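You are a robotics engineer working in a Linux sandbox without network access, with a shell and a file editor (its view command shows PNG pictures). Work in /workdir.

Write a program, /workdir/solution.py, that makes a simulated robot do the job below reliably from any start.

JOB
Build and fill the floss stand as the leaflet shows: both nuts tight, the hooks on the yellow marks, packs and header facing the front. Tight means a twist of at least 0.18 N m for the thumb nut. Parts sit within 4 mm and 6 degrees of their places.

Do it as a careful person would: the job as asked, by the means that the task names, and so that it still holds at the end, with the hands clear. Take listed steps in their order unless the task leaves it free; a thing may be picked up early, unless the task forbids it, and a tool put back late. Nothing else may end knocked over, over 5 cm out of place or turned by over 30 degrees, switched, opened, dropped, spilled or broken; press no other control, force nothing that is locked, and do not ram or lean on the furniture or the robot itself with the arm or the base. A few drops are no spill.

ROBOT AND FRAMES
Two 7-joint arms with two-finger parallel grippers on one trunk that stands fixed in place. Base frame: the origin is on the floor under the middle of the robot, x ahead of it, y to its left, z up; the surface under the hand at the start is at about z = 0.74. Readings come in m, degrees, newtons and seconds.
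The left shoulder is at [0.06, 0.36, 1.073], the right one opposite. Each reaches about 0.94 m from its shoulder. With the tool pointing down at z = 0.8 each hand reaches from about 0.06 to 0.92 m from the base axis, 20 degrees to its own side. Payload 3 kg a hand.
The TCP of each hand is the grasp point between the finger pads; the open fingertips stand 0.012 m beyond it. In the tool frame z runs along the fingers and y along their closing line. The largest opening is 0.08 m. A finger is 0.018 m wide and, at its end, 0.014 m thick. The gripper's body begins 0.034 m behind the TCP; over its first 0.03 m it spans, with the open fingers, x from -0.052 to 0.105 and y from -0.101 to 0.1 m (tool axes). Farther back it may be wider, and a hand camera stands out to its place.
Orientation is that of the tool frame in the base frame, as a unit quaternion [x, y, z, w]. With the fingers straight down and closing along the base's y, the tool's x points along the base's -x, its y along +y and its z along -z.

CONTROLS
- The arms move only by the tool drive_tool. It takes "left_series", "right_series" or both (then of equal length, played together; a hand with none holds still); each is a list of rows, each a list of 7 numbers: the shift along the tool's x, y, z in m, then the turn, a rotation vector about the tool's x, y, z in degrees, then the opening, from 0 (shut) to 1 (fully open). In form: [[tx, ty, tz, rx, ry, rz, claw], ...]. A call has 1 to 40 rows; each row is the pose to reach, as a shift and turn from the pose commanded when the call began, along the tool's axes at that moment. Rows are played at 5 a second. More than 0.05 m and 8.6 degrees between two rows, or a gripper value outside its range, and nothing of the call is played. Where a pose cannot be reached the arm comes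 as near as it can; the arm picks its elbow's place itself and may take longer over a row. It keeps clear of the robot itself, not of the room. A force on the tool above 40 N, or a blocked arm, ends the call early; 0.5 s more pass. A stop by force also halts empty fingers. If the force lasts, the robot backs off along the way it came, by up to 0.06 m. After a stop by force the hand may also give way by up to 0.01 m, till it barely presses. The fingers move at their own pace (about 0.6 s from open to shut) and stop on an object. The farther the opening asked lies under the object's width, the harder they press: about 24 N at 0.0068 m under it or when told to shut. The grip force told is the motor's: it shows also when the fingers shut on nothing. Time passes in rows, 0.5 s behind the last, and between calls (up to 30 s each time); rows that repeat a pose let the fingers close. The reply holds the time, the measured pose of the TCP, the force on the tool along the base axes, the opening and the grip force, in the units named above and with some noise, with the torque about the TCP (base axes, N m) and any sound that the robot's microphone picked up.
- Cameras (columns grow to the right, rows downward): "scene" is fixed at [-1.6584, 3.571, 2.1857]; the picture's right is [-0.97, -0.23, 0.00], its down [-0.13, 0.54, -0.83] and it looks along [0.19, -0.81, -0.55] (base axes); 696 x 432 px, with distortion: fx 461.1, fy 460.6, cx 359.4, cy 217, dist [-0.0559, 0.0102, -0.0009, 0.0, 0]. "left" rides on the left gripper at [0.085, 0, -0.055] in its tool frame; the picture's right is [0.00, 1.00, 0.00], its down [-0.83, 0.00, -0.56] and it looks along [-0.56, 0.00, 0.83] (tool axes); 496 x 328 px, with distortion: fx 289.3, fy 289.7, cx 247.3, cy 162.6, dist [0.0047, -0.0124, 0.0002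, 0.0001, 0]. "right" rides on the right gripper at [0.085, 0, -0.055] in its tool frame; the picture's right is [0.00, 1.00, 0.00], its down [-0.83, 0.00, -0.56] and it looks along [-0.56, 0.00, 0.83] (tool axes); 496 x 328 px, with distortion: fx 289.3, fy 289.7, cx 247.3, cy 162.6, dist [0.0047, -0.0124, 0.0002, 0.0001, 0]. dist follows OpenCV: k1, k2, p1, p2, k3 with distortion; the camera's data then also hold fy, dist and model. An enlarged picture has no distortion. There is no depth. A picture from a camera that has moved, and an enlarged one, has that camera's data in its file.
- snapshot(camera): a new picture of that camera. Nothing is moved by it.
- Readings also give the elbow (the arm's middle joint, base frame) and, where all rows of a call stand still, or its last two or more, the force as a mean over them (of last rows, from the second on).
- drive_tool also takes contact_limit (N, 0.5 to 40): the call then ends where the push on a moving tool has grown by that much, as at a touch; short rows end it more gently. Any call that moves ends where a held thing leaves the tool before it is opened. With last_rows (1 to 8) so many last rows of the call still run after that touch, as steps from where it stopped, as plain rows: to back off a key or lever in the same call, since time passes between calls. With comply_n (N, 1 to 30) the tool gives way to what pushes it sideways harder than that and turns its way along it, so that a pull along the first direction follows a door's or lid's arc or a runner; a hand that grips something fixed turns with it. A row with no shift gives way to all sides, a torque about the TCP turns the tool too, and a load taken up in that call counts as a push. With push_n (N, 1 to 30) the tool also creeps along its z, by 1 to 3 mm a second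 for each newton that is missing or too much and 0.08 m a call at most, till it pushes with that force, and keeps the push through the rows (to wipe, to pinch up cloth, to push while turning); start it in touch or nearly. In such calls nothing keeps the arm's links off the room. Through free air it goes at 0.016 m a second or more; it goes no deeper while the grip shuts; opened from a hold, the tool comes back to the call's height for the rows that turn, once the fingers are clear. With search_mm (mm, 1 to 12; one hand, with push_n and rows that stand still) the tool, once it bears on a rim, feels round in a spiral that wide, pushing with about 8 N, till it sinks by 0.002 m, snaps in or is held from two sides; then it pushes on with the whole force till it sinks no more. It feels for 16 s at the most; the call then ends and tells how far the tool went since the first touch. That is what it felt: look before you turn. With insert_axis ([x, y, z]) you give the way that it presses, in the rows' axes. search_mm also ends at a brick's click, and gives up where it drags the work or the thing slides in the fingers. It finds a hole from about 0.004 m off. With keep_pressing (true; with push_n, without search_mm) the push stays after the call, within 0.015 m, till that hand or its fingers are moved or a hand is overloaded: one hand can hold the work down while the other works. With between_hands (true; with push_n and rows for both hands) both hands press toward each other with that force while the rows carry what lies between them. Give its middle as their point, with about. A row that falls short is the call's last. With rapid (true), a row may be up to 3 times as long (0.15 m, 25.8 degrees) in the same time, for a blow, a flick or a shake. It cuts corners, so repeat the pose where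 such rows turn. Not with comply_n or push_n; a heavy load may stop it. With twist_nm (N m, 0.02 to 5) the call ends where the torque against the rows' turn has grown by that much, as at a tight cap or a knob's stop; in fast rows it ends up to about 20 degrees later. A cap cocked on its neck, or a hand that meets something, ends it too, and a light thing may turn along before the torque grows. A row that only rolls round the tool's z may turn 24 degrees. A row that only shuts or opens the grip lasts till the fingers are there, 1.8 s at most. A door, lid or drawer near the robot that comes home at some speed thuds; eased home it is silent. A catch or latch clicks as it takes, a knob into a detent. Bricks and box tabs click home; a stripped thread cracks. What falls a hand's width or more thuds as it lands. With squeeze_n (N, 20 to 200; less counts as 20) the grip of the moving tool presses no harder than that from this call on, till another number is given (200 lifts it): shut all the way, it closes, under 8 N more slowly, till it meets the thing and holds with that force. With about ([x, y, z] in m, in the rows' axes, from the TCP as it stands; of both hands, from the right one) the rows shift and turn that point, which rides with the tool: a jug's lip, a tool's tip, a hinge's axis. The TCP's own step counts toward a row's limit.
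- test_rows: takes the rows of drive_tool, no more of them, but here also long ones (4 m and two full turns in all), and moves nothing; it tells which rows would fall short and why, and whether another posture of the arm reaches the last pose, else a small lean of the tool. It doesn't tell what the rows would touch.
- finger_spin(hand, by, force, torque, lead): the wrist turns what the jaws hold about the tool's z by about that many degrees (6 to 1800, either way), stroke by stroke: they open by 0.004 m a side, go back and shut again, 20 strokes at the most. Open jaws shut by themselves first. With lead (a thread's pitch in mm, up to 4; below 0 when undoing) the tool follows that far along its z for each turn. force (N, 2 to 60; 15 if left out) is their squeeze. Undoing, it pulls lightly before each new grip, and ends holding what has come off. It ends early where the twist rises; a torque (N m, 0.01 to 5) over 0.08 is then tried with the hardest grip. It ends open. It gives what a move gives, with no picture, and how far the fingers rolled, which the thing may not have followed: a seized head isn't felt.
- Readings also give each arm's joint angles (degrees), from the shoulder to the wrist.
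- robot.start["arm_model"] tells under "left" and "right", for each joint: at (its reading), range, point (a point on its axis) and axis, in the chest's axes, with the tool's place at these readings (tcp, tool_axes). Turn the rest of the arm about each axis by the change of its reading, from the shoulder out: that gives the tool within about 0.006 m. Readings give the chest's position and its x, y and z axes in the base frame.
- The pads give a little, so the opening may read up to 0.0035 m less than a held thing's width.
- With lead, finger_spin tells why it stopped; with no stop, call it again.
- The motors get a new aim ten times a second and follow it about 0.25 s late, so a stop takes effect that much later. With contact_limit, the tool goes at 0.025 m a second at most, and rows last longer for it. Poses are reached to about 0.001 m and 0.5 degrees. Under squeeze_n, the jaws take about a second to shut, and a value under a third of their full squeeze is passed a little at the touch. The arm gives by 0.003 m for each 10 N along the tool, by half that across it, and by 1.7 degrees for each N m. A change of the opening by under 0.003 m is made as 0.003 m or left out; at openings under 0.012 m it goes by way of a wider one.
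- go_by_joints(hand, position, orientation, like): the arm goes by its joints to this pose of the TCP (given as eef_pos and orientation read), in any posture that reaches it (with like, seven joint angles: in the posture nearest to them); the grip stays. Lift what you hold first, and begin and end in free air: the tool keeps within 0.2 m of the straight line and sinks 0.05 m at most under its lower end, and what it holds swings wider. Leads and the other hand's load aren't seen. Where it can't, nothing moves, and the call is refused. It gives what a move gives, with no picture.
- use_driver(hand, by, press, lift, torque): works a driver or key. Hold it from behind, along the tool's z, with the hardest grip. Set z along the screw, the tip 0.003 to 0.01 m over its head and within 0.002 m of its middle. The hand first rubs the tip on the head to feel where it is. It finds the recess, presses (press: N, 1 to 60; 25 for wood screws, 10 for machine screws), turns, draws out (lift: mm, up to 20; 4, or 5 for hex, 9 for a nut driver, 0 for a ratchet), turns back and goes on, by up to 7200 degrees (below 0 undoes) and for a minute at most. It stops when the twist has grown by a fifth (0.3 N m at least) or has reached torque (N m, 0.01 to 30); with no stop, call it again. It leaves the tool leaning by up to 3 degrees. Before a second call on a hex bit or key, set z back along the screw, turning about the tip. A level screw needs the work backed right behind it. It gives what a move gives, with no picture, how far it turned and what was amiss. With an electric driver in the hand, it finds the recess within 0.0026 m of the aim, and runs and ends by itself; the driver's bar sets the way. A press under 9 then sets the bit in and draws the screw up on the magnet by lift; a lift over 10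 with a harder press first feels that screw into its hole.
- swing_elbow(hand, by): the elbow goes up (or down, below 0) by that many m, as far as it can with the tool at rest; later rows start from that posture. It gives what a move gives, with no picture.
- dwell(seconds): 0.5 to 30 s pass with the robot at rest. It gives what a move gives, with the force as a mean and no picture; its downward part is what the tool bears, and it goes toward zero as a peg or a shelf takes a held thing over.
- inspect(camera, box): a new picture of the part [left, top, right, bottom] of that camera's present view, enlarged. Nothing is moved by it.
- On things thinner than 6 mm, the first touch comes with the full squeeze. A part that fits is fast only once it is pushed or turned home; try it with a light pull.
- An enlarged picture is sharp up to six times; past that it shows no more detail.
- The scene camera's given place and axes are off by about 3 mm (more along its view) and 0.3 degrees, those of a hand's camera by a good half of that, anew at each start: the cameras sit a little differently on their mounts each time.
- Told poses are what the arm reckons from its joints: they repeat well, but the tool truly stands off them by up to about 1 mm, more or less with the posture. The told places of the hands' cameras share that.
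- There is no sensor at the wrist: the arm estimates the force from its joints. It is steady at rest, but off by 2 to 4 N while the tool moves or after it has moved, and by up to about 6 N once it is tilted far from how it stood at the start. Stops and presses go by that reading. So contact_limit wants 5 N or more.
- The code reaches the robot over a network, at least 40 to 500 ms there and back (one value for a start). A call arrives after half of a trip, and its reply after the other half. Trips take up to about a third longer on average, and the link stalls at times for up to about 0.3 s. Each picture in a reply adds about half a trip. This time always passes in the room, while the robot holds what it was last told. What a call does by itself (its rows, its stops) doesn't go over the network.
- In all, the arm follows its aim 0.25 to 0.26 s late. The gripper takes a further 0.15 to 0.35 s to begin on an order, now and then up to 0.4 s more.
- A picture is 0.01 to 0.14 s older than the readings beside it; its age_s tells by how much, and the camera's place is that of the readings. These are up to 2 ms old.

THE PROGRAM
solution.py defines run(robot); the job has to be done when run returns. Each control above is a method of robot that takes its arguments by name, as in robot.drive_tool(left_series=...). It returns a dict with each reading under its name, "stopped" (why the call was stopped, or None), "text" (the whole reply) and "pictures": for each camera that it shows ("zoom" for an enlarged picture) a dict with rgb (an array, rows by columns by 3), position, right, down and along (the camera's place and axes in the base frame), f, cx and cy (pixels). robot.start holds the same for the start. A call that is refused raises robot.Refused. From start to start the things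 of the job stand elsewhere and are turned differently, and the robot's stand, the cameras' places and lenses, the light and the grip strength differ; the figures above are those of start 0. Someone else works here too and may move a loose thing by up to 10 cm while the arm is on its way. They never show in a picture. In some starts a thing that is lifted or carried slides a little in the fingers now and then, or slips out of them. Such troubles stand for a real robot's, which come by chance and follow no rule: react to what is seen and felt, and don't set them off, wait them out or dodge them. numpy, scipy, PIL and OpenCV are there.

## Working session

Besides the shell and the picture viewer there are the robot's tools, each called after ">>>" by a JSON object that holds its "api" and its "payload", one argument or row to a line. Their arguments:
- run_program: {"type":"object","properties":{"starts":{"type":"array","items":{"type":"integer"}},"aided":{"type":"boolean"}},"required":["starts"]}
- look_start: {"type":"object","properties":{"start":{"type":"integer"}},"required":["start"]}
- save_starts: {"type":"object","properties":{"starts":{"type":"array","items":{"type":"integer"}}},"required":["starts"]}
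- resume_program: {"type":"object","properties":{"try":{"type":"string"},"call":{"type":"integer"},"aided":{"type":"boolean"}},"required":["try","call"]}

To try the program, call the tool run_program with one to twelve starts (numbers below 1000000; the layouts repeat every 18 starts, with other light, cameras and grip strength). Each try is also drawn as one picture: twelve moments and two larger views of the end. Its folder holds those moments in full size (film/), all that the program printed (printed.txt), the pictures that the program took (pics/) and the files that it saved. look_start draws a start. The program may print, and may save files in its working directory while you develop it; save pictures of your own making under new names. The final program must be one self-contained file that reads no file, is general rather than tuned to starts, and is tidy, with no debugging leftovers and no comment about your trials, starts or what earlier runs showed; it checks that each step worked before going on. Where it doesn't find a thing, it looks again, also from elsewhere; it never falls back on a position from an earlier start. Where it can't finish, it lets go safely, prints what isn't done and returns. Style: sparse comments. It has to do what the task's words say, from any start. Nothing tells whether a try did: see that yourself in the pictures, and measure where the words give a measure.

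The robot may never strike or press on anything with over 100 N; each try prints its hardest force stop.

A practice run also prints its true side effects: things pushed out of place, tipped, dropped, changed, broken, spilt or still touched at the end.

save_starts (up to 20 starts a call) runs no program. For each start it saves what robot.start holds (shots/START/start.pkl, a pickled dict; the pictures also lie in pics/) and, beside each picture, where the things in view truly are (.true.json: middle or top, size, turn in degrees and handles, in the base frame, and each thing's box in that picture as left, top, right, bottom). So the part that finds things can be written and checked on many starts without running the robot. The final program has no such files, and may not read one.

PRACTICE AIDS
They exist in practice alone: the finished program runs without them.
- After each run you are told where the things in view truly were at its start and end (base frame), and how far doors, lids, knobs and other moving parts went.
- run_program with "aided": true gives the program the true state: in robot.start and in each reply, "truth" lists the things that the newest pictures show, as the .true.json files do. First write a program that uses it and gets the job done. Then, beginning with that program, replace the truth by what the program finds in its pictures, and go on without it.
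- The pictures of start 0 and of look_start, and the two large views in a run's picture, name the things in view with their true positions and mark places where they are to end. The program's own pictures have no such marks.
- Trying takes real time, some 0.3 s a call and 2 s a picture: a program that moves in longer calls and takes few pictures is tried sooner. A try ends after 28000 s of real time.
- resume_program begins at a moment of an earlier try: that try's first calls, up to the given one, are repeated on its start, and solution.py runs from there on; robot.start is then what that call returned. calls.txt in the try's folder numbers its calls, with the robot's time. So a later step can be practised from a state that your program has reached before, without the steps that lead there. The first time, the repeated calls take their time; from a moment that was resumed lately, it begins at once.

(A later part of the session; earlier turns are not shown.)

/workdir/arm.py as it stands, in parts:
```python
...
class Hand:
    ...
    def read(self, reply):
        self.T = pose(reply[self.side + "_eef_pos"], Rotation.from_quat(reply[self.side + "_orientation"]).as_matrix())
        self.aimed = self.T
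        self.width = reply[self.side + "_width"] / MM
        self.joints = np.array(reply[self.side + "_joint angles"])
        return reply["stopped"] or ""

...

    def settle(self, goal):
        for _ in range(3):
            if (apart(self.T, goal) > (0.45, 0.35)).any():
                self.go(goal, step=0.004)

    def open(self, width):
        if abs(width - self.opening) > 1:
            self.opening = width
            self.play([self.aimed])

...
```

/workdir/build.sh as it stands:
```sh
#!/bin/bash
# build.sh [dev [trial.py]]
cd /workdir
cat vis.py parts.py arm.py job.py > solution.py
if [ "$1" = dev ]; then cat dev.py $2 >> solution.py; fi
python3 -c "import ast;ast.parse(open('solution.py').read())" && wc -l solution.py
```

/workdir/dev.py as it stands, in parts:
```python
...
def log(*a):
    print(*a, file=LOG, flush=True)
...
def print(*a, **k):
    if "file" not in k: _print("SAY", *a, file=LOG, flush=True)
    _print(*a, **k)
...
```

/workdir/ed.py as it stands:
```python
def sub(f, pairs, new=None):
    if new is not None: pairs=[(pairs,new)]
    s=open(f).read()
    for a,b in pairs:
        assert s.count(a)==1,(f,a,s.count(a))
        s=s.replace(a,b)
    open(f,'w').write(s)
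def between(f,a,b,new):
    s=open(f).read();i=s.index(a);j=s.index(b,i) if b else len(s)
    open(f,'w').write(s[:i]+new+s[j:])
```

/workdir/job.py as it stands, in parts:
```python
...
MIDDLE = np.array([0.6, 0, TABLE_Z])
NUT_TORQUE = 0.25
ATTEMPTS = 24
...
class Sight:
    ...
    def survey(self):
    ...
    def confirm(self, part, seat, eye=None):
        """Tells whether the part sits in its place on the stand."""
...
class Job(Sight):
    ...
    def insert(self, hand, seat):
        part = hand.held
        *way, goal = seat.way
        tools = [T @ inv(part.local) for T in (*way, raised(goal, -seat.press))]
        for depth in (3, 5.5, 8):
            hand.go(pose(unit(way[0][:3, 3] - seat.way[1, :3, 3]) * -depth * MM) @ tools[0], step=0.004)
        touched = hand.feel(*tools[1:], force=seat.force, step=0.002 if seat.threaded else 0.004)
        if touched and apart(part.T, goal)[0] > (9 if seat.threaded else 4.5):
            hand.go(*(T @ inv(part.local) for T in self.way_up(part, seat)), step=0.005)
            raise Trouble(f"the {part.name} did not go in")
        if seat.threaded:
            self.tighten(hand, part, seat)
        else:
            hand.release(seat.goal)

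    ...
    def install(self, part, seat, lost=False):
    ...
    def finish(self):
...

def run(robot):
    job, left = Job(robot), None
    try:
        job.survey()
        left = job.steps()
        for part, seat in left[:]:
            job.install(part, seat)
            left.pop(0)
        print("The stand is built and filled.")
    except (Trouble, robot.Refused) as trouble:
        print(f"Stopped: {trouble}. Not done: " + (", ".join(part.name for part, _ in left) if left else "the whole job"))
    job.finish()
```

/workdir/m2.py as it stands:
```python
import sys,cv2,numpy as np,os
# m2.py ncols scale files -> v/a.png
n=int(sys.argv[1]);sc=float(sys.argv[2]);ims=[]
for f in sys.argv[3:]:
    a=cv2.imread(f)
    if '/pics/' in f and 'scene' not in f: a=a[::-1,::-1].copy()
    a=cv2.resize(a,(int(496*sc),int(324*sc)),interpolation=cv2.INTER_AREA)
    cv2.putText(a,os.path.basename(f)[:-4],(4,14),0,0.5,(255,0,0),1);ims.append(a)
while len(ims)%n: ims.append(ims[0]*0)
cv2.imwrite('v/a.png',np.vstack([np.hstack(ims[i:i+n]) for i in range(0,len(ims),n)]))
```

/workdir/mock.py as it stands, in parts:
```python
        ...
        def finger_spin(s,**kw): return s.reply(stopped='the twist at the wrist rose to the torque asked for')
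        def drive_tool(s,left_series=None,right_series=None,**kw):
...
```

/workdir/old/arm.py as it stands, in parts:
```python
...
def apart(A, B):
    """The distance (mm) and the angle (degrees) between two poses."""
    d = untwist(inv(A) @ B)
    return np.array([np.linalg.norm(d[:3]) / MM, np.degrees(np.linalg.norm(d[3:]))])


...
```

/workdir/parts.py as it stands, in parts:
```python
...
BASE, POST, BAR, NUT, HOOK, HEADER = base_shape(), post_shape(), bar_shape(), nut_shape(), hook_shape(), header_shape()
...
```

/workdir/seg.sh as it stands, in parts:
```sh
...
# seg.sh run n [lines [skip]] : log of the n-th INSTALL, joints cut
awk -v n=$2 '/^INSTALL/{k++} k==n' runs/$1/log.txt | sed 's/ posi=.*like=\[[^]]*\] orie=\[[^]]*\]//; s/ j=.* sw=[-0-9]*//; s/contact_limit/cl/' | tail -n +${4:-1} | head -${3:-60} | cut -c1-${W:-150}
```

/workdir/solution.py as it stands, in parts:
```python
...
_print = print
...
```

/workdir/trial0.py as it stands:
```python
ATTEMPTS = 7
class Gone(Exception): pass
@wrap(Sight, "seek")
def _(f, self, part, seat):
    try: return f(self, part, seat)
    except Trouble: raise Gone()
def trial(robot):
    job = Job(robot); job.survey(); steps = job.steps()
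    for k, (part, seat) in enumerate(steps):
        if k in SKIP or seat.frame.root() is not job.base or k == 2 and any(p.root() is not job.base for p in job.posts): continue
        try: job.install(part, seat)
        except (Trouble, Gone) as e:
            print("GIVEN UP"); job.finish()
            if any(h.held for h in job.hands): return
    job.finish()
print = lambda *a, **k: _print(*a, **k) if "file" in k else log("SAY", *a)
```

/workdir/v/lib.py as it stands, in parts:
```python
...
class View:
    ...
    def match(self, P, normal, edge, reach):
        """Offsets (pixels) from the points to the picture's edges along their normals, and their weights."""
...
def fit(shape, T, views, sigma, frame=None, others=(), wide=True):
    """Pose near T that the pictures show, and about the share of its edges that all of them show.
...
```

```bash
cd /workdir && for s in 100 101 102 103 104 105; do n=$(grep "HEADER q" runs/031_start$s/log.txt | tail -1 | sed 's/ *fit\([0-9]*\).*/\1/'); echo runs/031_start$s/fit${n}_0.jpg; done > v/l.txt; python3 m2.py 3 0.7 $(cat v/l.txt); grep -h "^#.* fi " runs/031_start10[01]/log.txt | cut -c1-60,100-260; grep -h -A1 "^#.* fi " runs/031_start100/log.txt | grep NOTE | cut -c1-300
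```

```text
#144 fi l0 by=1800 forc=15 torq=0.25 lead=1.0 765.0 124.3 9266 -198 sw=32 
#145 fi l0 by=1800 forc=15 torq=0.25 lead=1.0 765.7 126.2 9265 -188 sw=30 
#146 fi l0 by=1800 forc=15 torq=0.25 lead=1.0 765.3 125.7 9218 sw=4 STOP the twist at the wrist rose to the torque asked for
#189 fi r0 by=1800 forc=15 torq=0.25 lead=1.0 764.0 -125.3 92 62 102 sw=12 
#190 fi r0 by=1800 forc=15 torq=0.25 lead=1.0 764.8 -125.8 9 60 104 sw=11 
#191 fi r0 by=1800 forc=15 torq=0.25 lead=1.0 764.6 -125.3 961 -73 sw=-15 STOP the twist at the wrist rose to the torque asked for
#164 fi l0 by=1800 forc=15 torq=0.25 lead=1.0 764.6 124.4 926 -188 sw=29 
#165 fi l0 by=1800 forc=15 torq=0.25 lead=1.0 765.1 123.5 9266 -189 sw=30 
#166 fi l0 by=1800 forc=15 torq=0.25 lead=1.0 764.7 125.1 92-16 sw=4 STOP the twist at the wrist rose to the torque asked for
#216 fi r0 by=1800 forc=15 torq=0.25 lead=1.0 762.8 -124.5 961 104 sw=11 
#217 fi r0 by=1800 forc=15 torq=0.25 lead=1.0 764.6 -126.4 90 63 104 sw=11 
#218 fi r0 by=1800 forc=15 torq=0.25 lead=1.0 765.3 -126.8 962 -63 sw=-13 STOP the twist at the wrist rose to the torque asked for
   NOTE fingers rolled: 1070.0 | strokes: 7
   NOTE fingers rolled: 890.0 | strokes: 6
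   NOTE fingers rolled: 209.0 | strokes: 4
   NOTE fingers rolled: 1050.0 | strokes: 7
   NOTE fingers rolled: 900.0 | strokes: 6
   NOTE fingers rolled: 209.0 | strokes: 4
```

View /workdir/v/a.png

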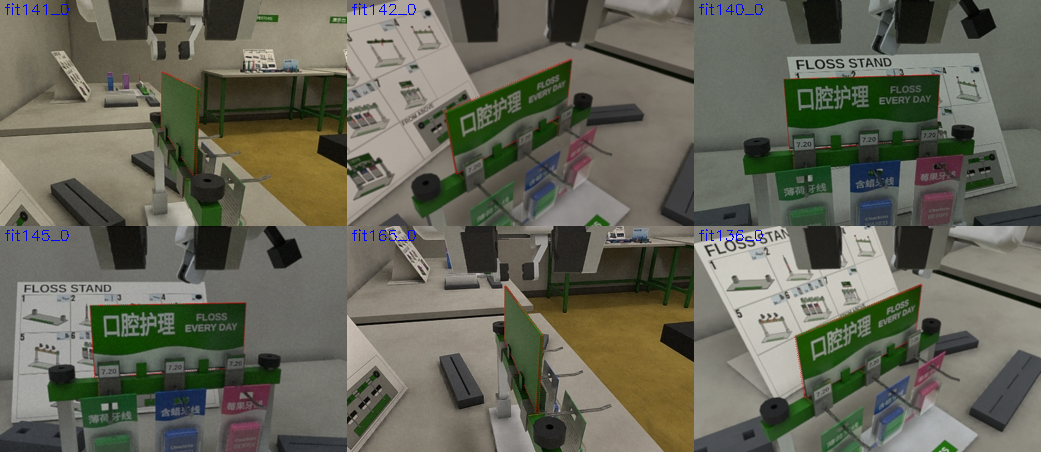

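```bash
cd /workdir && grep CONFIRM runs/031_start104/log.txt | tail -4; cp solution.py v/fallback_dev.py; cat > trial.py <<'EOF'
def trial(robot):
    r = robot.r
    a = r.drive_tool(left_series=[[0, 0, 0, 0, 0, 0, 0]] * 8, squeeze_n=200)
    out = []
    for k in range(14):
        a = r.drive_tool(left_series=[[0, 0, 0, 0, 0, 0.8 if k else 0, 0]] * 4)
        t = [t for t in r.snapshot(camera="left")["truth"] if "nut" in t["name"] and abs(t["centre"][2] - .916) < .01]
        out.append(f"{a['left_joint angles'][6]:.1f}:{a['left_ft_torque'][2]:.2f}:{t and t[0].get('yaw')}")
    _print(a["left_width"], a["left_finger_force"], *out)
EOF
./build.sh dev trial.py
```

```text
CONFIRM pink pack True
CONFIRM green pack True
CONFIRM blue pack True
CONFIRM header True
1734 solution.py
```

>>> {"api": "resume_program", "payload": {
  "try": "031_start100",
  "call": 146,
  "aided": true
}}

```text
start 100: the program ran to its end; ended at 417 s after 32 calls; force stops 0; side effects: hs nut0 is still touched; picture: runs/032_start100/film.png
truly, at the start (base frame, m): stand post middle [0.843, 0.209, 0.831], turned -91.0 degrees; stand post middle [0.842, 0.143, 0.831], turned -91.0 degrees; cross bar middle [0.592, -0.016, 0.759], turned -98.0 degrees; display hook middle [0.644, 0.326, 0.78], turned -79.0 degrees; display hook middle [0.656, 0.265, 0.78], turned -79.0 degrees; display hook middle [0.667, 0.204, 0.78], turned -79.0 degrees; mint floss pack middle [0.716, -0.293, 0.8], turned -67.0 degrees; waxed floss pack middle [0.747, -0.367, 0.8], turned -67.0 degrees; berry floss pack middle [0.685, -0.22, 0.8], turned -67.0 degrees; header card middle [0.889, -0.241, 0.784], turned -64.0 degrees; thumb nut middle [0.78, 0.286, 0.748], turned -111.0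 degrees; thumb nut middle [0.859, 0.304, 0.748], turned -73.0 degrees; hook holder middle [0.682, 0.27, 0.76], turned -79.0 degrees; pack holder middle [0.724, -0.29, 0.75], turned -67.0 degrees; post block middle [0.843, 0.176, 0.758], turned -91.0 degrees; stand base middle [0.725, 0.0, 0.764], turned -90.0 degrees
truly, at the end (base frame, m): stand post middle [0.765, 0.125, 0.834], turned 178.0 degrees; stand post middle [0.764, -0.125, 0.834], turned -90.0 degrees; cross bar middle [0.764, 0.0, 0.907], turned -91.0 degrees; display hook middle [0.644, 0.326, 0.78], turned -79.0 degrees; display hook middle [0.656, 0.265, 0.78], turned -79.0 degrees; display hook middle [0.667, 0.204, 0.78], turned -79.0 degrees; mint floss pack middle [0.716, -0.293, 0.8], turned -67.0 degrees; waxed floss pack middle [0.747, -0.367, 0.8], turned -67.0 degrees; berry floss pack middle [0.685, -0.22, 0.8], turned -67.0 degrees; thumb nut middle [0.765, 0.125, 0.916], turned 178.0 degrees; thumb nut middle [0.859, 0.304, 0.748], turned -73.0 degrees; post block middle [0.843, 0.176, 0.758], turned -91.0 degrees; stand base middle [0.725, 0.0, 0.764], turned -90.0 degrees; hook holder middle [0.682, 0.27, 0.76], turned -79.0 degrees; leaflet middle [1.042, 0.098, 0.873], turned -96.0 degrees; pack holder middle [0.724, -0.29, 0.75], turned -67.0 degrees
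0.0266 27.9 -17.6:0.02:-174.0 -18.2:0.13:-174.0 -18.7:0.23:-175.0 -19.3:0.23:-175.0 -20.1:0.26:-176.0 -20.9:0.27:-177.0 -21.6:0.30:-178.0 -22.4:0.30:-178.0 -23.1:0.36:-179.0 -23.8:0.29:-180.0 -24.5:0.34:180.0 -25.2:0.29:179.0 -26.2:0.29:178.0 -26.8:0.33:178.0
```

```bash
cd /workdir && cat > trial.py <<'EOF'
def trial(robot):
    r = robot.r
    def show(a): _print(a["stopped"], np.array(a["left_eef_pos"]) * 1000, a["left_ft_force"], [l for l in a["text"].split("\n") if not l.startswith(("time_s", "left_", "right_", "chest", "truth"))], a["time_s"])
    show(r.drive_tool(left_series=[[0, 0, 0, 0, 0, 0, 0]], push_n=6, search_mm=3))
    for _ in range(4):
        a = r.finger_spin(hand="left", by=1800, force=15, torque=0.3, lead=1.0); show(a)
        if a["stopped"]: break
    a = r.drive_tool(left_series=[[0, 0, -0.01 * k, 0, 0, 0, 0.5] for k in (1, 2, 3, 4)])
    try: show(r.drive_tool(left_series=[[0, 0, 0, 0, 0, 0, 0.5]], push_n=1, contact_limit=18, insert_axis=[0, 0, -1]))
    except robot.Refused as e: _print("REFUSED", e)
EOF
./build.sh dev trial.py
```

```text
1735 solution.py
```

>>> {"api": "resume_program", "payload": {
  "try": "031_start103",
  "call": 130,
  "aided": true
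}}

```text
start 103: the program ran to its end; ended at 366 s after 9 calls; force stops 0; side effects: none; picture: runs/033_start103/film.png
truly, at the start (base frame, m): stand post middle [0.91, 0.219, 0.831], turned -113.0 degrees; stand post middle [0.884, 0.159, 0.831], turned -113.0 degrees; cross bar middle [0.571, -0.03, 0.759], turned -93.0 degrees; display hook middle [0.627, 0.37, 0.78], turned -80.0 degrees; display hook middle [0.637, 0.308, 0.78], turned -80.0 degrees; display hook middle [0.648, 0.247, 0.78], turned -80.0 degrees; mint floss pack middle [0.65, -0.291, 0.8], turned -80.0 degrees; waxed floss pack middle [0.665, -0.37, 0.8], turned -80.0 degrees; berry floss pack middle [0.636, -0.212, 0.8], turned -80.0 degrees; header card middle [0.786, -0.289, 0.784], turned -107.0 degrees; thumb nut middle [0.856, 0.305, 0.748], turned -81.0 degrees; thumb nut middle [0.748, 0.275, 0.748], turned -110.0 degrees; pack holder middle [0.658, -0.29, 0.75], turned -80.0 degrees; header holder middle [0.786, -0.289, 0.75], turned -107.0 degrees; hook holder middle [0.663, 0.313, 0.76], turned -80.0 degrees; stand base middle [0.725, 0.0, 0.764], turned -90.0 degrees
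truly, at the end (base frame, m): stand post middle [0.765, 0.125, 0.833], turned 180.0 degrees; stand post middle [0.765, -0.125, 0.833], turned -90.0 degrees; cross bar middle [0.765, 0.0, 0.907], turned -90.0 degrees; display hook middle [0.627, 0.37, 0.78], turned -80.0 degrees; display hook middle [0.637, 0.308, 0.78], turned -80.0 degrees; display hook middle [0.648, 0.247, 0.78], turned -80.0 degrees; mint floss pack middle [0.65, -0.291, 0.8], turned -80.0 degrees; waxed floss pack middle [0.665, -0.37, 0.8], turned -80.0 degrees; berry floss pack middle [0.636, -0.212, 0.8], turned -80.0 degrees; header card middle [0.786, -0.289, 0.784], turned -107.0 degrees; thumb nut middle [0.856, 0.305, 0.748], turned -81.0 degrees; thumb nut middle [0.765, 0.125, 0.916], turned -41.0 degrees; post block middle [0.897, 0.189, 0.758], turned -113.0 degrees; stand base middle [0.725, 0.0, 0.764], turned -90.0 degrees; hook holder middle [0.663, 0.313, 0.76], turned -80.0 degrees; leaflet middle [1.095, 0.056, 0.873], turned -92.0 degrees
stopped in row 1 (left hand): it sank and bears again, or is held from two sides; the commanded pose is now the measured one [767.  125.3 931.6] [-1.3, -2.0, 1.4] ["left joints allow a turn about the tool's z of: [180.0, -180.0]", 'the left tool went since the first touch: [0.0013, 0.0042, -0.0051]', 'stopped in row 1 (left hand): it sank and bears again, or is held from two sides; the commanded pose is now the measured one'] 204.7
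None [765.2 125.3 929.8] [-0.2, -0.5, -0.3] ['fingers rolled: 1060.0', 'strokes: 7'] 268.1
None [765.2 128.1 927.2] [-0.9, -0.6, 2.5] ['fingers rolled: 900.0', 'strokes: 6'] 329.2
the twist at the wrist rose to the torque asked for [765.1 126.7 927.1] [-0.8, -0.2, 0.9] ['fingers rolled: 210.0', 'strokes: 4', 'stopped: the twist at the wrist rose to the torque asked for'] 363.7
None [765.9 127.4 968. ] [0.6, 0.1, 1.3] ["left joints allow a turn about the tool's z of: [210.0, -140.0]"] 365.8
```

```bash
cd /workdir && cat > v/e1.py <<'EOF'
import sys; sys.path.insert(0,'/workdir')
from ed import *
sub('arm.py', '''    def settle(self''', '''    def grope(self, force):
        """Pushes along the tool and feels round in a small spiral till the held part sinks."""
        self.read(self.robot.drive_tool(**{self.side + "_series": [[0] * 7]}, push_n=force, search_mm=3))

    def settle(self''')
sub('job.py', '''        if touched and apart(part.T, goal)[0] > (9''', '''        if touched and seat.threaded and apart(part.T, goal)[0] > 9:
            hand.grope(seat.force)
        if touched and apart(part.T, goal)[0] > (9''')
sub('job.py', 'NUT_TORQUE = 0.25', 'NUT_TORQUE = 0.3')
between('job.py', 'def run(robot):', None, '''def run(robot):
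    job, left = Job(robot), None
    try:
        job.survey()
        steps = job.steps()
        left = [part for part, _ in steps]
        for part, seat in steps:
            job.install(part, seat)
            left.remove(part)
        for part, seat in steps:
            if part.kind.card and not job.confirm(part, seat):
                left = [part]
                job.install(part, seat, lost=True)
        print("The stand is built and filled.")
    except (Trouble, robot.Refused) as trouble:
        print(f"Stopped: {trouble}. Not done: " + (", ".join(part.name for part in left) if left else "the whole job"))
    job.finish()
''')
EOF
python3 v/e1.py; cat mock.py | head -70
```

```text
"""kinematic dry run of the job on the 18 layouts: python3 mock.py [layouts]"""
import sys,glob,json,pickle,traceback,time
import numpy as np
src=''.join(open(f).read() for f in ('vis.py','parts.py','arm.py','job.py'))
def layout(k):
    T={}
    ts=[]
    for f in glob.glob(f'shots/{k}/pics/*.true.json'):
        d=json.load(open(f)); ts+=d if isinstance(d,list) else d.get('things',d)
    for f in glob.glob(f'runs/00[78]_start{k+18}/data.pkl'):
        d=pickle.load(open(f,'rb')); ts+=d['start']
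    for t in ts:
        l=T.setdefault(t['name'],[])
        if all(np.linalg.norm(np.subtract(t['centre'],u['centre']))>0.01 for u in l): l.append(t)
    return T

def dry(k,verbose,drop):
    G={};exec(src,G)
    pose,turn,shift,inv=(G[n] for n in('pose','turn','shift','inv'))
    L=layout(k);rng=np.random.default_rng(k+100*drop)
    def P(n,off=0,i=0):
        t=L[n][i];return pose((*t['centre'][:2],.74))@turn('z',t['yaw']+90)@shift(off)
    if 'post block' not in L:
        c=np.mean([t['centre'] for t in L['stand post']],0);L['post block']=[dict(centre=c,yaw=L['stand post'][0]['yaw'])]
    L.setdefault('stand base',[dict(centre=[.725,0,.76],yaw=-90)])
    L.setdefault('header holder',L['header card'])
    known={id(G['POST_BLOCK']):[P('post block')],id(G['HOOK_HOLDER']):[P('hook holder',12)],id(G['NUT']):[P('thumb nut',0,i) for i in(0,1)],
      id(G['PACK_HOLDER']):[P('pack holder')],id(G['BASE']):[P('stand base',40)],id(G['BAR']):[P('cross bar')],id(G['LEAFLET']):[pose((.98,0,.74))]}
    G['search']=lambda shape,view,h,xs,ys,yaws,count=1:[(.9,T) for T in known.get(id(shape),[P('header holder')])][:count]
    G['fit']=lambda shape,T,*a,**k:(pose((.53,0,.74)) if shape is G['TABLE'] else T,1.0)
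    G['View'].tint=lambda *a:0.5+0.5*rng.random()
    Rot=G['Rotation'];J=[];out=[]
    G['print']=lambda *a:out.append('!'+' '.join(a).replace('Trying again: the ','')) if 'slipped' not in a[0] else 0
    H=G['Hand'];Job=G['Job']
    class R:
        Refused=ZeroDivisionError;calls=0;pics=0;fuse=None
        def __init__(s):
            st=pickle.load(open(f'shots/{k}/start.pkl','rb'))
            s.T={h:pose(st[h+'_eef_pos'],Rot.from_quat(st[h+'_orientation']).as_matrix()) for h in('left','right')};s.w=dict(left=.08,right=.08)
            s.start=s.reply();s.start['pictures']={h:s.pic(h) for h in s.T}
        def reply(s,**kw):
            r=dict(stopped=None,text='');s.calls+=1
            for h,T in s.T.items():
                r.update({h+'_eef_pos':T[:3,3],h+'_orientation':Rot.from_matrix(T[:3,:3]).as_quat(),h+'_width':s.w[h],h+'_joint angles':getattr(J[0],h).posture(T)[0] if J and hasattr(J[0],'random') else [0]*7})
            return {**r,**kw}
        def pic(s,h):
            C=s.T[h]@G['MOUNT'];s.pics+=1
            return dict(rgb=np.full((324,496,3),100,np.uint8),position=C[:3,3],right=C[:3,0],down=C[:3,1],along=C[:3,2],f=289,cx=247,cy=162)
        def inspect(s,camera,box): return dict(pictures=dict(zoom=s.pic(camera)))
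        def finger_spin(s,**kw): return s.reply(stopped='the twist at the wrist rose to the torque asked for')
        def drive_tool(s,left_series=None,right_series=None,**kw):
            h='left' if left_series else 'right';rows=left_series or right_series;prev=np.eye(4)
            hand=getattr(J[0],h);stop=None
            if drop and hand.held and id(hand.held) not in dropped and len(rows)>6 and not kw:
                rows=rows[:rng.integers(1,len(rows))];stop='the held thing left the tool';dropped.add(id(hand.held))
            for r in rows:
                D=G['twist'](np.r_[r[:3],np.radians(r[3:6])]);d,a=G['apart'](prev,D);prev=D
                assert d<=50 and a<=8.6,(d,a)
                st=hand.strain(s.T[h]@D)
                if st>1.03: out.append(f'STRAIN{st:.2f}')
            s.T[h]=s.T[h]@D;s.w[h]=r[6]*.08 or hand.thickness/1000
            if kw.get('contact_limit')==5 and abs(r[6]-.1)<.01: s.T[h]=shift(z=9)@s.T[h];stop='as much as was asked'
            if verbose>1:print(h[0],len(rows),(s.T[h][:3,3]*1000).round(),hand.posture(s.T[h])[0].round(),'st',round(st,3),kw or '')
            return s.reply(stopped=stop)
        def __getattr__(s,n): return lambda **kw:s.reply()
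    dropped=set()
    init=Job.__init__
    def hook(self,robot): J.append(self);init(self,robot)
    Job.__init__=hook
    def fallen(self,part,c,name):
```

```bash
cd /workdir && sed -i 's/^ATTEMPTS = 7/ATTEMPTS = 12/' trial0.py && (cat trial0.py; echo "FAULTS.update(nut=2); SKIP = range(5, 12)") > trial.py && ./build.sh dev trial.py
```

```text
1753 solution.py
```

>>> {"api": "run_program", "payload": {
  "starts": [110,111,112,113],
  "aided": true
}}

```text
start 110: the program ran to its end; ended at 1054 s after 358 calls; force stops 1, the hardest at 40 N; side effects: none; picture: runs/034_start110/film.png
truly, at the start (base frame, m): stand post middle [0.855, 0.286, 0.831], turned -63.0 degrees; stand post middle [0.885, 0.227, 0.831], turned -63.0 degrees; cross bar middle [0.609, -0.001, 0.759], turned -81.0 degrees; display hook middle [0.693, 0.372, 0.78], turned -117.0 degrees; display hook middle [0.665, 0.317, 0.78], turned -117.0 degrees; display hook middle [0.637, 0.261, 0.78], turned -117.0 degrees; mint floss pack middle [0.612, -0.302, 0.8], turned -88.0 degrees; waxed floss pack middle [0.615, -0.382, 0.8], turned -88.0 degrees; berry floss pack middle [0.61, -0.222, 0.8], turned -88.0 degrees; header card middle [0.831, -0.325, 0.784], turned -92.0 degrees; thumb nut middle [0.914, 0.386, 0.748], turned -116.0 degrees; thumb nut middle [0.849, 0.404, 0.748], turned -90.0 degrees; pack holder middle [0.62, -0.302, 0.75], turned -88.0 degrees; hook holder middle [0.689, 0.305, 0.76], turned -117.0 degrees; stand base middle [0.725, 0.0, 0.764], turned -90.0 degrees; header holder middle [0.831, -0.325, 0.75], turned -92.0 degrees
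truly, at the end (base frame, m): stand post middle [0.758, 0.127, 0.833], turned -90.0 degrees; stand post middle [0.765, -0.123, 0.833], turned -90.0 degrees; cross bar middle [0.761, 0.002, 0.907], turned -89.0 degrees; display hook middle [0.693, 0.372, 0.78], turned -117.0 degrees; display hook middle [0.665, 0.317, 0.779], turned -117.0 degrees; display hook middle [0.637, 0.261, 0.78], turned -117.0 degrees; mint floss pack middle [0.612, -0.302, 0.8], turned -88.0 degrees; waxed floss pack middle [0.615, -0.382, 0.8], turned -88.0 degrees; header card middle [0.831, -0.325, 0.784], turned -92.0 degrees; thumb nut middle [0.765, -0.123, 0.916], turned -128.0 degrees; thumb nut middle [0.758, 0.127, 0.916], turned -65.0 degrees; hook holder middle [0.689, 0.305, 0.76], turned -117.0 degrees; pack holder middle [0.62, -0.302, 0.75], turned -88.0 degrees; header holder middle [0.831, -0.325, 0.75], turned -92.0 degrees; post block middle [0.87, 0.256, 0.758], turned -63.0 degrees

start 111: the program ran to its end; ended at 1088 s after 299 calls; force stops 0; side effects: none; picture: runs/034_start111/film.png
truly, at the start (base frame, m): stand post middle [0.817, 0.289, 0.831], turned -88.0 degrees; stand post middle [0.82, 0.223, 0.831], turned -88.0 degrees; cross bar middle [0.623, 0.021, 0.759], turned -86.0 degrees; display hook middle [0.676, 0.345, 0.78], turned -96.0 degrees; display hook middle [0.669, 0.284, 0.78], turned -96.0 degrees; display hook middle [0.663, 0.222, 0.78], turned -96.0 degrees; mint floss pack middle [0.648, -0.319, 0.8], turned -93.0 degrees; waxed floss pack middle [0.644, -0.399, 0.8], turned -93.0 degrees; berry floss pack middle [0.651, -0.239, 0.8], turned -93.0 degrees; header card middle [0.793, -0.331, 0.784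], turned -99.0 degrees; thumb nut middle [0.917, 0.377, 0.748], turned -82.0 degrees; thumb nut middle [0.845, 0.403, 0.748], turned -53.0 degrees; pack holder middle [0.656, -0.319, 0.75], turned -93.0 degrees; hook holder middle [0.696, 0.281, 0.76], turned -96.0 degrees; post block middle [0.818, 0.256, 0.758], turned -88.0 degrees; header holder middle [0.793, -0.331, 0.75], turned -99.0 degrees
truly, at the end (base frame, m): stand post middle [0.765, 0.125, 0.834], turned -91.0 degrees; stand post middle [0.765, -0.125, 0.834], turned -91.0 degrees; cross bar middle [0.764, 0.0, 0.907], turned -90.0 degrees; display hook middle [0.676, 0.345, 0.78], turned -96.0 degrees; display hook middle [0.669, 0.284, 0.78], turned -96.0 degrees; display hook middle [0.663, 0.222, 0.78], turned -96.0 degrees; mint floss pack middle [0.648, -0.319, 0.8], turned -93.0 degrees; waxed floss pack middle [0.644, -0.399, 0.8], turned -93.0 degrees; berry floss pack middle [0.651, -0.239, 0.8], turned -93.0 degrees; header card middle [0.793, -0.331, 0.784], turned -99.0 degrees; thumb nut middle [0.764, -0.125, 0.916], turned 145.0 degrees; thumb nut middle [0.764, 0.125, 0.916], turned 0.0 degrees; pack holder middle [0.656, -0.319, 0.75], turned -93.0 degrees; header holder middle [0.793, -0.331, 0.75], turned -99.0 degrees; hook holder middle [0.696, 0.281, 0.76], turned -96.0 degrees; post block middle [0.818, 0.256, 0.758], turned -88.0 degrees

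start 112: the program ran to its end; ended at 825 s after 276 calls; force stops 0; side effects: none; picture: runs/034_start112/film.png
truly, at the start (base frame, m): stand post middle [0.835, 0.269, 0.831], turned -112.0 degrees; stand post middle [0.811, 0.208, 0.831], turned -112.0 degrees; cross bar middle [0.59, -0.084, 0.759], turned -86.0 degrees; display hook middle [0.668, 0.359, 0.78], turned -85.0 degrees; display hook middle [0.673, 0.297, 0.78], turned -85.0 degrees; display hook middle [0.678, 0.235, 0.78], turned -85.0 degrees; mint floss pack middle [0.722, -0.303, 0.8], turned -92.0 degrees; waxed floss pack middle [0.719, -0.383, 0.8], turned -92.0 degrees; berry floss pack middle [0.724, -0.223, 0.8], turned -92.0 degrees; header card middle [0.87, -0.277, 0.784], turned -108.0 degrees; thumb nut middle [0.759, 0.431, 0.748], turned -120.0 degrees; thumb nut middle [0.822, 0.35, 0.748], turned -105.0 degrees; hook holder middle [0.699, 0.299, 0.76], turned -85.0 degrees; pack holder middle [0.73, -0.303, 0.75], turned -92.0 degrees; post block middle [0.823, 0.238, 0.758], turned -112.0 degrees; stand base middle [0.725, 0.0, 0.764], turned -90.0 degrees
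truly, at the end (base frame, m): stand post middle [0.765, 0.125, 0.833], turned 179.0 degrees; stand post middle [0.765, -0.125, 0.833], turned 180.0 degrees; cross bar middle [0.765, 0.0, 0.907], turned -90.0 degrees; display hook middle [0.668, 0.359, 0.78], turned -85.0 degrees; display hook middle [0.673, 0.297, 0.78], turned -85.0 degrees; display hook middle [0.678, 0.235, 0.78], turned -85.0 degrees; mint floss pack middle [0.722, -0.303, 0.8], turned -92.0 degrees; waxed floss pack middle [0.719, -0.383, 0.8], turned -92.0 degrees; berry floss pack middle [0.724, -0.223, 0.8], turned -92.0 degrees; header card middle [0.87, -0.277, 0.784], turned -108.0 degrees; thumb nut middle [0.765, 0.125, 0.916], turned 160.0 degrees; thumb nut middle [0.765, -0.125, 0.916], turned 11.0 degrees; hook holder middle [0.699, 0.299, 0.76], turned -85.0 degrees; pack holder middle [0.73, -0.303, 0.75], turned -92.0 degrees; post block middle [0.823, 0.238, 0.758], turned -112.0 degrees; header holder middle [0.87, -0.277, 0.75], turned -108.0 degrees

start 113: the program ran to its end; ended at 836 s after 245 calls; force stops 0; side effects: none; picture: runs/034_start113/film.png
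truly, at the start (base frame, m): stand post middle [0.837, 0.286, 0.831], turned -101.0 degrees; stand post middle [0.824, 0.221, 0.831], turned -101.0 degrees; cross bar middle [0.612, 0.065, 0.759], turned -95.0 degrees; display hook middle [0.69, 0.332, 0.78], turned -82.0 degrees; display hook middle [0.698, 0.27, 0.78], turned -82.0 degrees; display hook middle [0.706, 0.209, 0.78], turned -82.0 degrees; mint floss pack middle [0.719, -0.348, 0.8], turned -102.0 degrees; waxed floss pack middle [0.702, -0.426, 0.8], turned -102.0 degrees; berry floss pack middle [0.736, -0.27, 0.8], turned -102.0 degrees; header card middle [0.901, -0.251, 0.784], turned -95.0 degrees; thumb nut middle [0.739, 0.417, 0.748], turned -91.0 degrees; thumb nut middle [0.843, 0.38, 0.748], turned -119.0 degrees; hook holder middle [0.724, 0.274, 0.76], turned -82.0 degrees; pack holder middle [0.727, -0.35, 0.75], turned -102.0 degrees; post block middle [0.83, 0.254, 0.758], turned -101.0 degrees; stand base middle [0.725, 0.0, 0.764], turned -90.0 degrees
truly, at the end (base frame, m): stand post middle [0.765, 0.125, 0.833], turned 179.0 degrees; stand post middle [0.765, -0.125, 0.833], turned -90.0 degrees; cross bar middle [0.765, 0.0, 0.907], turned -90.0 degrees; display hook middle [0.689, 0.332, 0.78], turned -82.0 degrees; display hook middle [0.698, 0.27, 0.78], turned -82.0 degrees; display hook middle [0.706, 0.208, 0.78], turned -81.0 degrees; mint floss pack middle [0.719, -0.348, 0.8], turned -102.0 degrees; waxed floss pack middle [0.702, -0.426, 0.8], turned -102.0 degrees; berry floss pack middle [0.736, -0.27, 0.8], turned -102.0 degrees; header card middle [0.901, -0.251, 0.784], turned -95.0 degrees; thumb nut middle [0.765, 0.125, 0.916], turned -177.0 degrees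; thumb nut middle [0.765, -0.125, 0.916], turned 43.0 degrees; pack holder middle [0.727, -0.35, 0.75], turned -102.0 degrees; hook holder middle [0.724, 0.274, 0.76], turned -82.0 degrees; post block middle [0.83, 0.254, 0.758], turned -101.0 degrees
solution.py:1718: RuntimeWarning: invalid value encountered in arccos
  log(f"DRAG {self.side} tilt {np.degrees(np.arccos(-tool[2, 2])):.0f} by {shifts[-1][0] * 1000:.0f} {shifts[-1][1] * 1000:.0f}"); return f(self, tool, shifts)
```

```bash
cd /workdir; cat sumr.sh; W=2000 ./sumr.sh 034 | grep -A1 "^nut\|^==" | grep -v "^post\|^--\|^$" | cut -c1-900
```

```text
#!/bin/bash
# sumr.sh runprefix : one line per install
for d in runs/$1*; do echo "== $d"; grep -E "^(INSTALL|SEEK|PLAN|SAY|CRASH|REFUSED|DRAG)" $d/log.txt | sed -E 's/^PLAN .* (left|right) cost ([0-9.]+|inf) .* t=([0-9.]+) relay (None|.).*/P:\1,\2,t\3,\4/; s/,None//; s/,\($/,RELAY/; s/SAY Trying again: the [a-z]*( pack)? /!/; s/^SEEK [a-z]*( pack)? from [-0-9 ]* ranks/S/; s/^INSTALL (.*) from call /@\1 #/; s/^PLAN .* none/P:-/; s/slipped out of the fingers/slip/' | tr '\n' ' ' | tr '@' '\n' | cut -c1-${W:-520}; echo; done
== runs/034_start110
nut #213 P:left,3.0,t27 !slip S 1-2 at 838 390 748 up 0.0 0.0 1.0 err 1 -0 0 tilt 0 P:left,2.1,t27 
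nut #286 P:left,3.7,t27 !slip S 3-4 at 709 239 748 up 0.0 0.0 -1.0 err 0 0 0 tilt 180 P:left,4.5,t27.3,RELAY 
== runs/034_start111
nut #111 P:left,2.7,t27 !slip S 1-2 at 762 160 752 up 0.4 0.0 -0.9 err -0 -0 -1 tilt 158 P:- !cannot be reached S 3-4 at 762 160 752 up 0.3 -0.0 -0.9 err -0 -0 -1 tilt 158 P:- !cannot be reached S 5-6 at 762 160 753 up 0.4 -0.0 -0.9 err 0 -0 -0 tilt 158 P:left,7.0,t27.3 P:right,3.6,t27.3,RELAY 
nut #209 P:left,3.5,t27 !slip S 7-8 at 769 362 754 up 1.0 -0.0 0.0 err 0 0 -0 tilt 90 P:- DRAG left tilt 0 by -95 95 S 9-10 at 756 376 748 up 0.0 0.0 1.0 err -0 -0 0 tilt 0 P:left,1.6,t27 P:right,0.9,t27 
== runs/034_start112
nut #111 P:left,0.6,t27 !slip S 1-2 at 779 316 748 up 0.0 0.0 -1.0 err -43 -34 0 tilt 0 P:left,6.1,t27.3 P:right,3.6,t27.3,RELAY 
nut #191 P:left,1.1,t27 !was not gripped S 3-4 at 780 406 748 up 0.0 -0.0 1.0 err -0 0 0 tilt 0 P:left,0.5,t27 !slip S 5-6 at 664 513 748 up 0.0 -0.0 -1.0 err -1 0 0 tilt 180 P:left,3.9,t27.3,RELAY 
== runs/034_start113
nut #102 P:left,0.7,t27 !slip S 1-2 at 777 257 748 up 0.0 -0.0 1.0 err -0 -0 0 tilt 0 P:left,6.0,t27 
nut #154 P:left,1.4,t27 !slip S 3-4 at 665 235 748 up 0.0 -0.0 -1.0 err -100 110 -168 tilt 0 P:left,12.0,t27.3,RELAY DRAG left tilt nan by -29 -8 S 5-6 at 638 228 749 up 0.0 -0.0 -1.0 err -0 -0 1 tilt 180 P:left,7.9,t27.3,RELAY !slip S 7-8 at 587 211 748 up 0.0 -0.0 1.0 err -0 0 0 tilt 0 P:right,2.1,t27 
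```

```bash
cd /workdir && W=900 ./sumr.sh 034_start110 | head -5; grep -n -B14 -A6 "passed its limit" runs/034_start110/log.txt | grep -v "fit.* ? " | sed 's/ sw=[-0-9]*//' | cut -c1-170 | head -40
```

```text
== runs/034_start110

post #16 P:left,3.7,t15 
post #47 P:left,0.4,t15 !hand was held up (stopped in row 10 (left hand): the force on the tool passed its limit at 40 N (the readings are from after the stop); the commanded pose is now the measured one) P:left,0.0,t15 !did not go in P:left,0.0,t15 !did not go in P:left,0.0,t15 !did not go in P:left,0.0,t15 !did not go in P:left,0.0,t15 !did not go in P:left,0.0,t15 
bar #183 P:right,0.9,t16 
59-#48 dr r15  680.8 -460.1 1099.9 F=-1 -0 -0 w=80.0 j=-1 13 -10 97 2 70 -11 
60-#49 dr l12  746.6 228.9 975.6 F=-2 -1 -0 w=31.0 j=6 26 7 102 -22 40 54 
61-   fit23 POST_BLOCK q=1.00 d=-0.4 -0.1 -0.0 r=0.0 0.0 0.1 at=870.9 255.5 740.0
62-   fit24 POST q=1.00 d=-0.0 -0.1 -0.0 r=-0.0 -0.0 -0.0 at=856.1 284.9 746.0
63-PLAN post left cost 0.4 at [  0.   0. 127.] z [-0.   -0.64 -0.77] t=15 relay None 0s
64-#51 dr l19  842.3 314.8 910.0 F=-0 -1 -1 w=31.0 j=-34 58 46 80 1 39 -75 
65-#52 go l0  842.3 314.6 909.9 F=1 0 -1 w=31.0 j=-2 47 0 78 50 49 -98 
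66-   fit25 POST q=0.98 d=-0.8 1.1 -0.3 r=0.2 0.1 -0.1 at=855.3 286.5 745.7
67-#54 dr l1  845.9 304.7 898.1 F=4 -0 -2 w=31.0 j=-2 49 1 76 51 48 -98 
68-#55 dr l7 cont=10 855.5 286.5 872.5 F=1 0 -1 w=31.0 j=-1 53 2 73 50 46 -97 
69-#56 dr l1  855.5 286.6 872.6 F=2 1 -0 w=31.0 j=-1 53 2 73 50 46 -98 
70-#57 dr l1  855.5 286.5 872.7 F=1 -1 -2 w=31.0 j=-1 53 1 73 50 46 -97 
71-#58 dr l1  855.5 286.4 872.7 F=1 -1 -2 w=15.1 j=-1 53 1 72 50 47 -96 
72-#59 dr l10 cont=30 855.6 285.7 917.4 F=2 0 -2 w=14.5 j=-1 49 1 73 48 50 -94 
73:#60 dr l10  754.4 140.5 934.5 F=3 2 -1 w=14.5 j=6 38 6 88 45 56 -107 STOP row 10 (left hand): the force on the tool passed its limit at 40 N (the readings are from aft
74:SAY Trying again: the left hand was held up (stopped in row 10 (left hand): the force on the tool passed its limit at 40 N (the readings are from after the stop); the 
75-PLAN post left cost 0.0 at [ -0.   0. 127.] z [-0.   -0.64 -0.77] t=15 relay None 0s
76-#61 dr l1  763.2 124.7 933.5 F=2 1 12 w=14.5 j=7 40 6 85 44 55 -105 
77-#62 dr r15  779.5 -88.9 946.1 F=0 0 -3 w=80.0 j=2 47 19 73 19 58 -90 
78-#63 go r0  779.0 -89.1 946.4 F=-0 0 -4 w=80.0 j=15 45 0 72 34 61 -96 
80-   fit27 BASE q=0.89 d=0.0 -0.0 0.0 r=-0.0 -0.0 0.0 at=762.3 -0.9 740.0
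```

```bash
cd /workdir && sed -n '28,58p;76,112p' runs/034_start110/log.txt | grep -v "fit.* ? " | cut -c1-130
```

```text
#23 go l0  856.5 211.7 911.0 F=-2 0 -0 w=30.7 j=13 47 -1 80 -52 30 80 sw=4 
   fit15 POST q=0.99 d=-0.4 0.2 -0.2 r=0.0 0.0 0.4 at=885.4 226.4 745.7
#25 dr l1  867.5 217.1 897.2 F=-2 0 0 w=30.7 j=12 50 -1 77 -51 30 79 sw=4 
#26 dr l7 cont=10 885.9 226.7 873.0 F=-3 1 -0 w=30.7 j=11 56 -1 70 -50 30 76 sw=5 
#27 dr l1  885.9 226.6 873.0 F=-3 1 -0 w=30.7 j=11 56 -1 70 -50 30 76 sw=5 
#28 dr l1  885.9 226.6 873.0 F=-3 1 -1 w=30.7 j=11 56 -1 70 -50 30 76 sw=5 
#29 dr l1  885.8 226.4 871.7 F=-3 -1 -1 w=30.7 j=12 56 -2 70 -50 29 77 sw=4 
#30 dr l1  885.8 226.4 871.8 F=-3 -1 -0 w=15.1 j=12 56 -2 70 -50 29 77 sw=4 
#31 dr l9 cont=30 885.7 226.1 917.3 F=-1 -1 -2 w=15.1 j=11 52 -0 72 -48 32 74 sw=5 
#32 dr l17  761.7 -125.6 927.0 F=-1 1 -0 w=15.1 j=32 55 8 65 -52 36 71 sw=12 
#33 dr r15  776.0 -338.6 945.6 F=0 0 -2 w=80.0 j=-20 42 21 80 18 65 -106 sw=-12 
#34 go r0  776.3 -338.8 945.5 F=0 1 -3 w=80.0 j=-6 40 1 80 32 68 -113 sw=2 
   fit17 BASE q=0.74 d=-0.0 0.0 -0.0 r=0.0 0.0 0.0 at=762.3 -0.9 740.0
#36 dr r11  582.7 -245.3 945.4 F=3 1 -3 w=80.0 j=8 4 9 142 57 8 -71 sw=2 
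   fit19 BASE q=0.74 d=-0.0 0.0 0.0 r=-0.0 0.0 0.0 at=762.3 -0.9 740.0
   fit20 POST q=0.83 d=-3.0 -0.3 1.7 r=0.0 0.5 -0.0 at=757.3 -125.2 801.8
#38 dr l1  764.5 -125.7 925.1 F=-3 0 -2 w=15.1 j=32 56 7 65 -52 36 72 sw=11 
#39 dr l1  764.8 -125.3 924.8 F=-3 0 -2 w=15.1 j=32 56 7 65 -52 36 72 sw=11 
#40 dr l1  764.8 -125.3 924.9 F=-3 0 -2 w=15.1 j=32 56 7 65 -52 36 72 sw=11 
#41 dr l1  765.6 -125.6 922.3 F=-0 -0 -1 w=15.1 j=32 56 7 64 -52 36 71 sw=11 
#42 dr l1  765.6 -125.5 919.5 F=0 -0 -1 w=15.1 j=32 56 7 64 -52 35 72 sw=11 
#43 dr l1  765.7 -125.5 917.4 F=-1 -0 0 w=15.1 j=32 56 7 64 -52 35 72 sw=11 
#44 dr l13 cont=10 765.6 -126.0 873.8 F=-2 0 8 w=15.1 j=33 61 5 62 -53 33 74 sw=10 
#45 dr l1  765.6 -126.0 873.8 F=-0 -2 0 w=31.0 j=33 61 5 62 -53 33 74 sw=10 
#46 dr l5  733.1 -125.1 907.2 F=-0 -1 -1 w=31.0 j=35 51 4 74 -55 32 78 sw=8 
   fit22 POST q=0.97 d=0.3 -0.0 0.4 r=-0.1 0.1 -0.2 at=762.4 -126.0 748.4
CONFIRM post True
INSTALL post from call 47
#61 dr l1  763.2 124.7 933.5 F=2 1 12 w=14.5 j=7 40 6 85 44 55 -105 sw=0 
#62 dr r15  779.5 -88.9 946.1 F=0 0 -3 w=80.0 j=2 47 19 73 19 58 -90 sw=-12 
#63 go r0  779.0 -89.1 946.4 F=-0 0 -4 w=80.0 j=15 45 0 72 34 61 -96 sw=3 
   fit27 BASE q=0.89 d=0.0 -0.0 0.0 r=-0.0 -0.0 0.0 at=762.3 -0.9 740.0
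#65 dr r15  587.6 61.8 979.7 F=-0 1 -2 w=80.0 j=67 22 -29 112 6 30 17 sw=11 
#66 go r0  587.1 61.8 980.0 F=1 -0 -2 w=80.0 j=39 20 0 112 -14 30 30 sw=-1 
   fit29 BASE q=0.70 d=0.2 0.1 -0.1 r=0.0 0.0 0.0 at=762.5 -0.8 739.9
   fit30 POST q=0.57 d=-7.7 -4.4 1.4 r=8.1 0.6 -0.0 at=754.7 138.1 809.2
#68 dr l3  771.1 128.0 931.8 F=2 -2 15 w=15.1 j=2 43 10 83 51 57 -112 sw=3 
#69 dr l1  770.2 127.7 927.6 F=2 -1 15 w=15.7 j=2 43 10 83 51 57 -112 sw=3 
#70 dr l1  770.6 128.6 927.4 F=2 -2 16 w=15.7 j=2 44 10 83 51 57 -111 sw=3 
#71 dr l2  770.0 128.0 926.2 F=2 -3 15 w=15.7 j=2 44 10 83 51 57 -111 sw=3 
#72 dr r3  549.2 106.2 945.4 F=1 2 -3 w=80.0 j=58 24 -14 113 -36 24 72 sw=2 
   fit32 BASE q=0.91 d=0.1 0.0 -0.0 r=0.0 0.0 -0.0 at=762.4 -0.9 740.0
#74 dr r16  724.3 -84.8 944.4 F=2 0 -1 w=80.0 j=-8 36 31 98 15 37 -75 sw=-16 
#75 go r0  723.8 -85.2 944.9 F=2 1 -2 w=80.0 j=18 32 0 96 39 44 -89 sw=3 
   fit34 BASE q=0.88 d=0.0 0.1 -0.1 r=-0.0 -0.0 -0.0 at=762.3 -0.8 739.9
   fit35 POST q=0.37 d=-4.2 0.6 -1.1 r=6.9 0.2 0.1 at=757.0 139.3 800.5
   fit36 POST q=0.86 d=3.5 2.2 -11.7 r=6.7 4.9 0.4 at=754.6 140.4 791.0
#77 dr l4  764.5 127.9 928.3 F=4 -1 -1 w=14.5 j=-2 42 14 87 58 55 -122 sw=6 
#78 dr l1  764.7 127.7 931.0 F=4 -1 -2 w=14.5 j=-2 42 14 87 58 55 -122 sw=6 
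#79 dr l1  764.8 127.7 933.7 F=3 -0 -2 w=14.5 j=-2 42 14 87 58 55 -122 sw=6 
#80 dr l2  764.8 127.8 935.3 F=3 0 -3 w=14.5 j=-2 42 14 87 58 55 -122 sw=6 
#81 dr r3  780.7 -101.0 1008.6 F=1 0 -2 w=80.0 j=18 42 -3 67 23 68 -88 sw=5 
   fit38 BASE q=0.87 d=-0.0 0.0 -0.0 r=0.0 0.0 -0.0 at=762.3 -0.9 740.0
#83 dr r17  578.4 110.3 980.1 F=1 -1 -3 w=80.0 j=71 28 -30 103 1 37 41 sw=14 
#84 go r0  578.0 110.7 980.5 F=0 1 -4 w=80.0 j=44 25 0 103 -21 39 55 sw=-2 
   fit40 BASE q=0.87 d=0.1 0.0 -0.1 r=-0.0 0.0 -0.0 at=762.4 -0.9 739.9
   fit41 POST q=0.28 d=-3.9 -1.1 -1.9 r=3.8 0.1 0.6 at=757.4 132.7 796.9
   fit42 POST q=0.59 d=6.6 -0.3 2.4 r=3.4 -2.0 1.5 at=773.0 132.7 801.2
#86 dr l2  759.1 127.6 933.6 F=4 -0 -3 w=14.5 j=-4 43 15 87 59 59 -122 sw=7 
```

```bash
cd /workdir && python3 - <<'EOF'
import re,glob
n=0
for f in sorted(glob.glob('runs/02[2-8]*/log.txt')+glob.glob('runs/03[14]*/log.txt')):
    L=open(f).read().split('\n'); first=False
    for i,l in enumerate(L):
        if l.startswith('PLAN') and 'cost 0.0' not in l: first=True
        m=re.match(r'\s+fit(\d+) (\w+) q=([\d.]+) d=(\S+) (\S+) (\S+) r=(\S+) (\S+) (\S+)',l)
        if m and first and re.match(r'\s+fit\d+ (BASE|POST|BAR|HOOK) ',L[i-1]) and re.match(r'\s+fit\d+ \? ',L[i-2]) and (L[i+1].startswith('#') or 'fit' in L[i+1] and '?' not in L[i+1]):
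            first=False; n+=1
            d=[float(x) for x in m.groups()[3:]]
            if abs(d[2])>3 or max(map(abs,d[3:]))>3 or float(m[3])<.4: print(f[5:-8],m[2],m[3],d)
print(n)
EOF
```

```text
025_start10 HEADER 0.86 [-3.2, 2.2, 5.7, -0.1, 0.2, 0.1]
025_start5 HEADER 0.84 [-1.7, 1.0, -2.6, -3.4, -0.3, -0.1]
026_start48 POST 0.82 [0.1, -0.3, 3.3, -0.1, -0.1, -0.0]
026_start49 HEADER 0.93 [0.1, -3.6, 3.6, -0.1, 0.4, -0.1]
027_start58 POST 0.83 [-1.9, -0.7, -7.3, 0.2, -3.6, -0.1]
028_start72 HOOK 0.82 [-1.6, 0.5, -3.8, -0.0, -0.3, 0.3]
031_start100 HEADER 0.91 [-1.5, 0.6, 5.7, -1.3, -0.0, -0.5]
031_start104 green_pack 0.78 [-4.4, -0.2, -1.8, -3.3, -0.1, -0.4]
031_start105 POST 0.85 [-1.2, 0.7, 3.4, 0.1, 0.1, 0.1]
034_start110 POST 0.57 [-7.7, -4.4, 1.4, 8.1, 0.6, -0.0]
207
```

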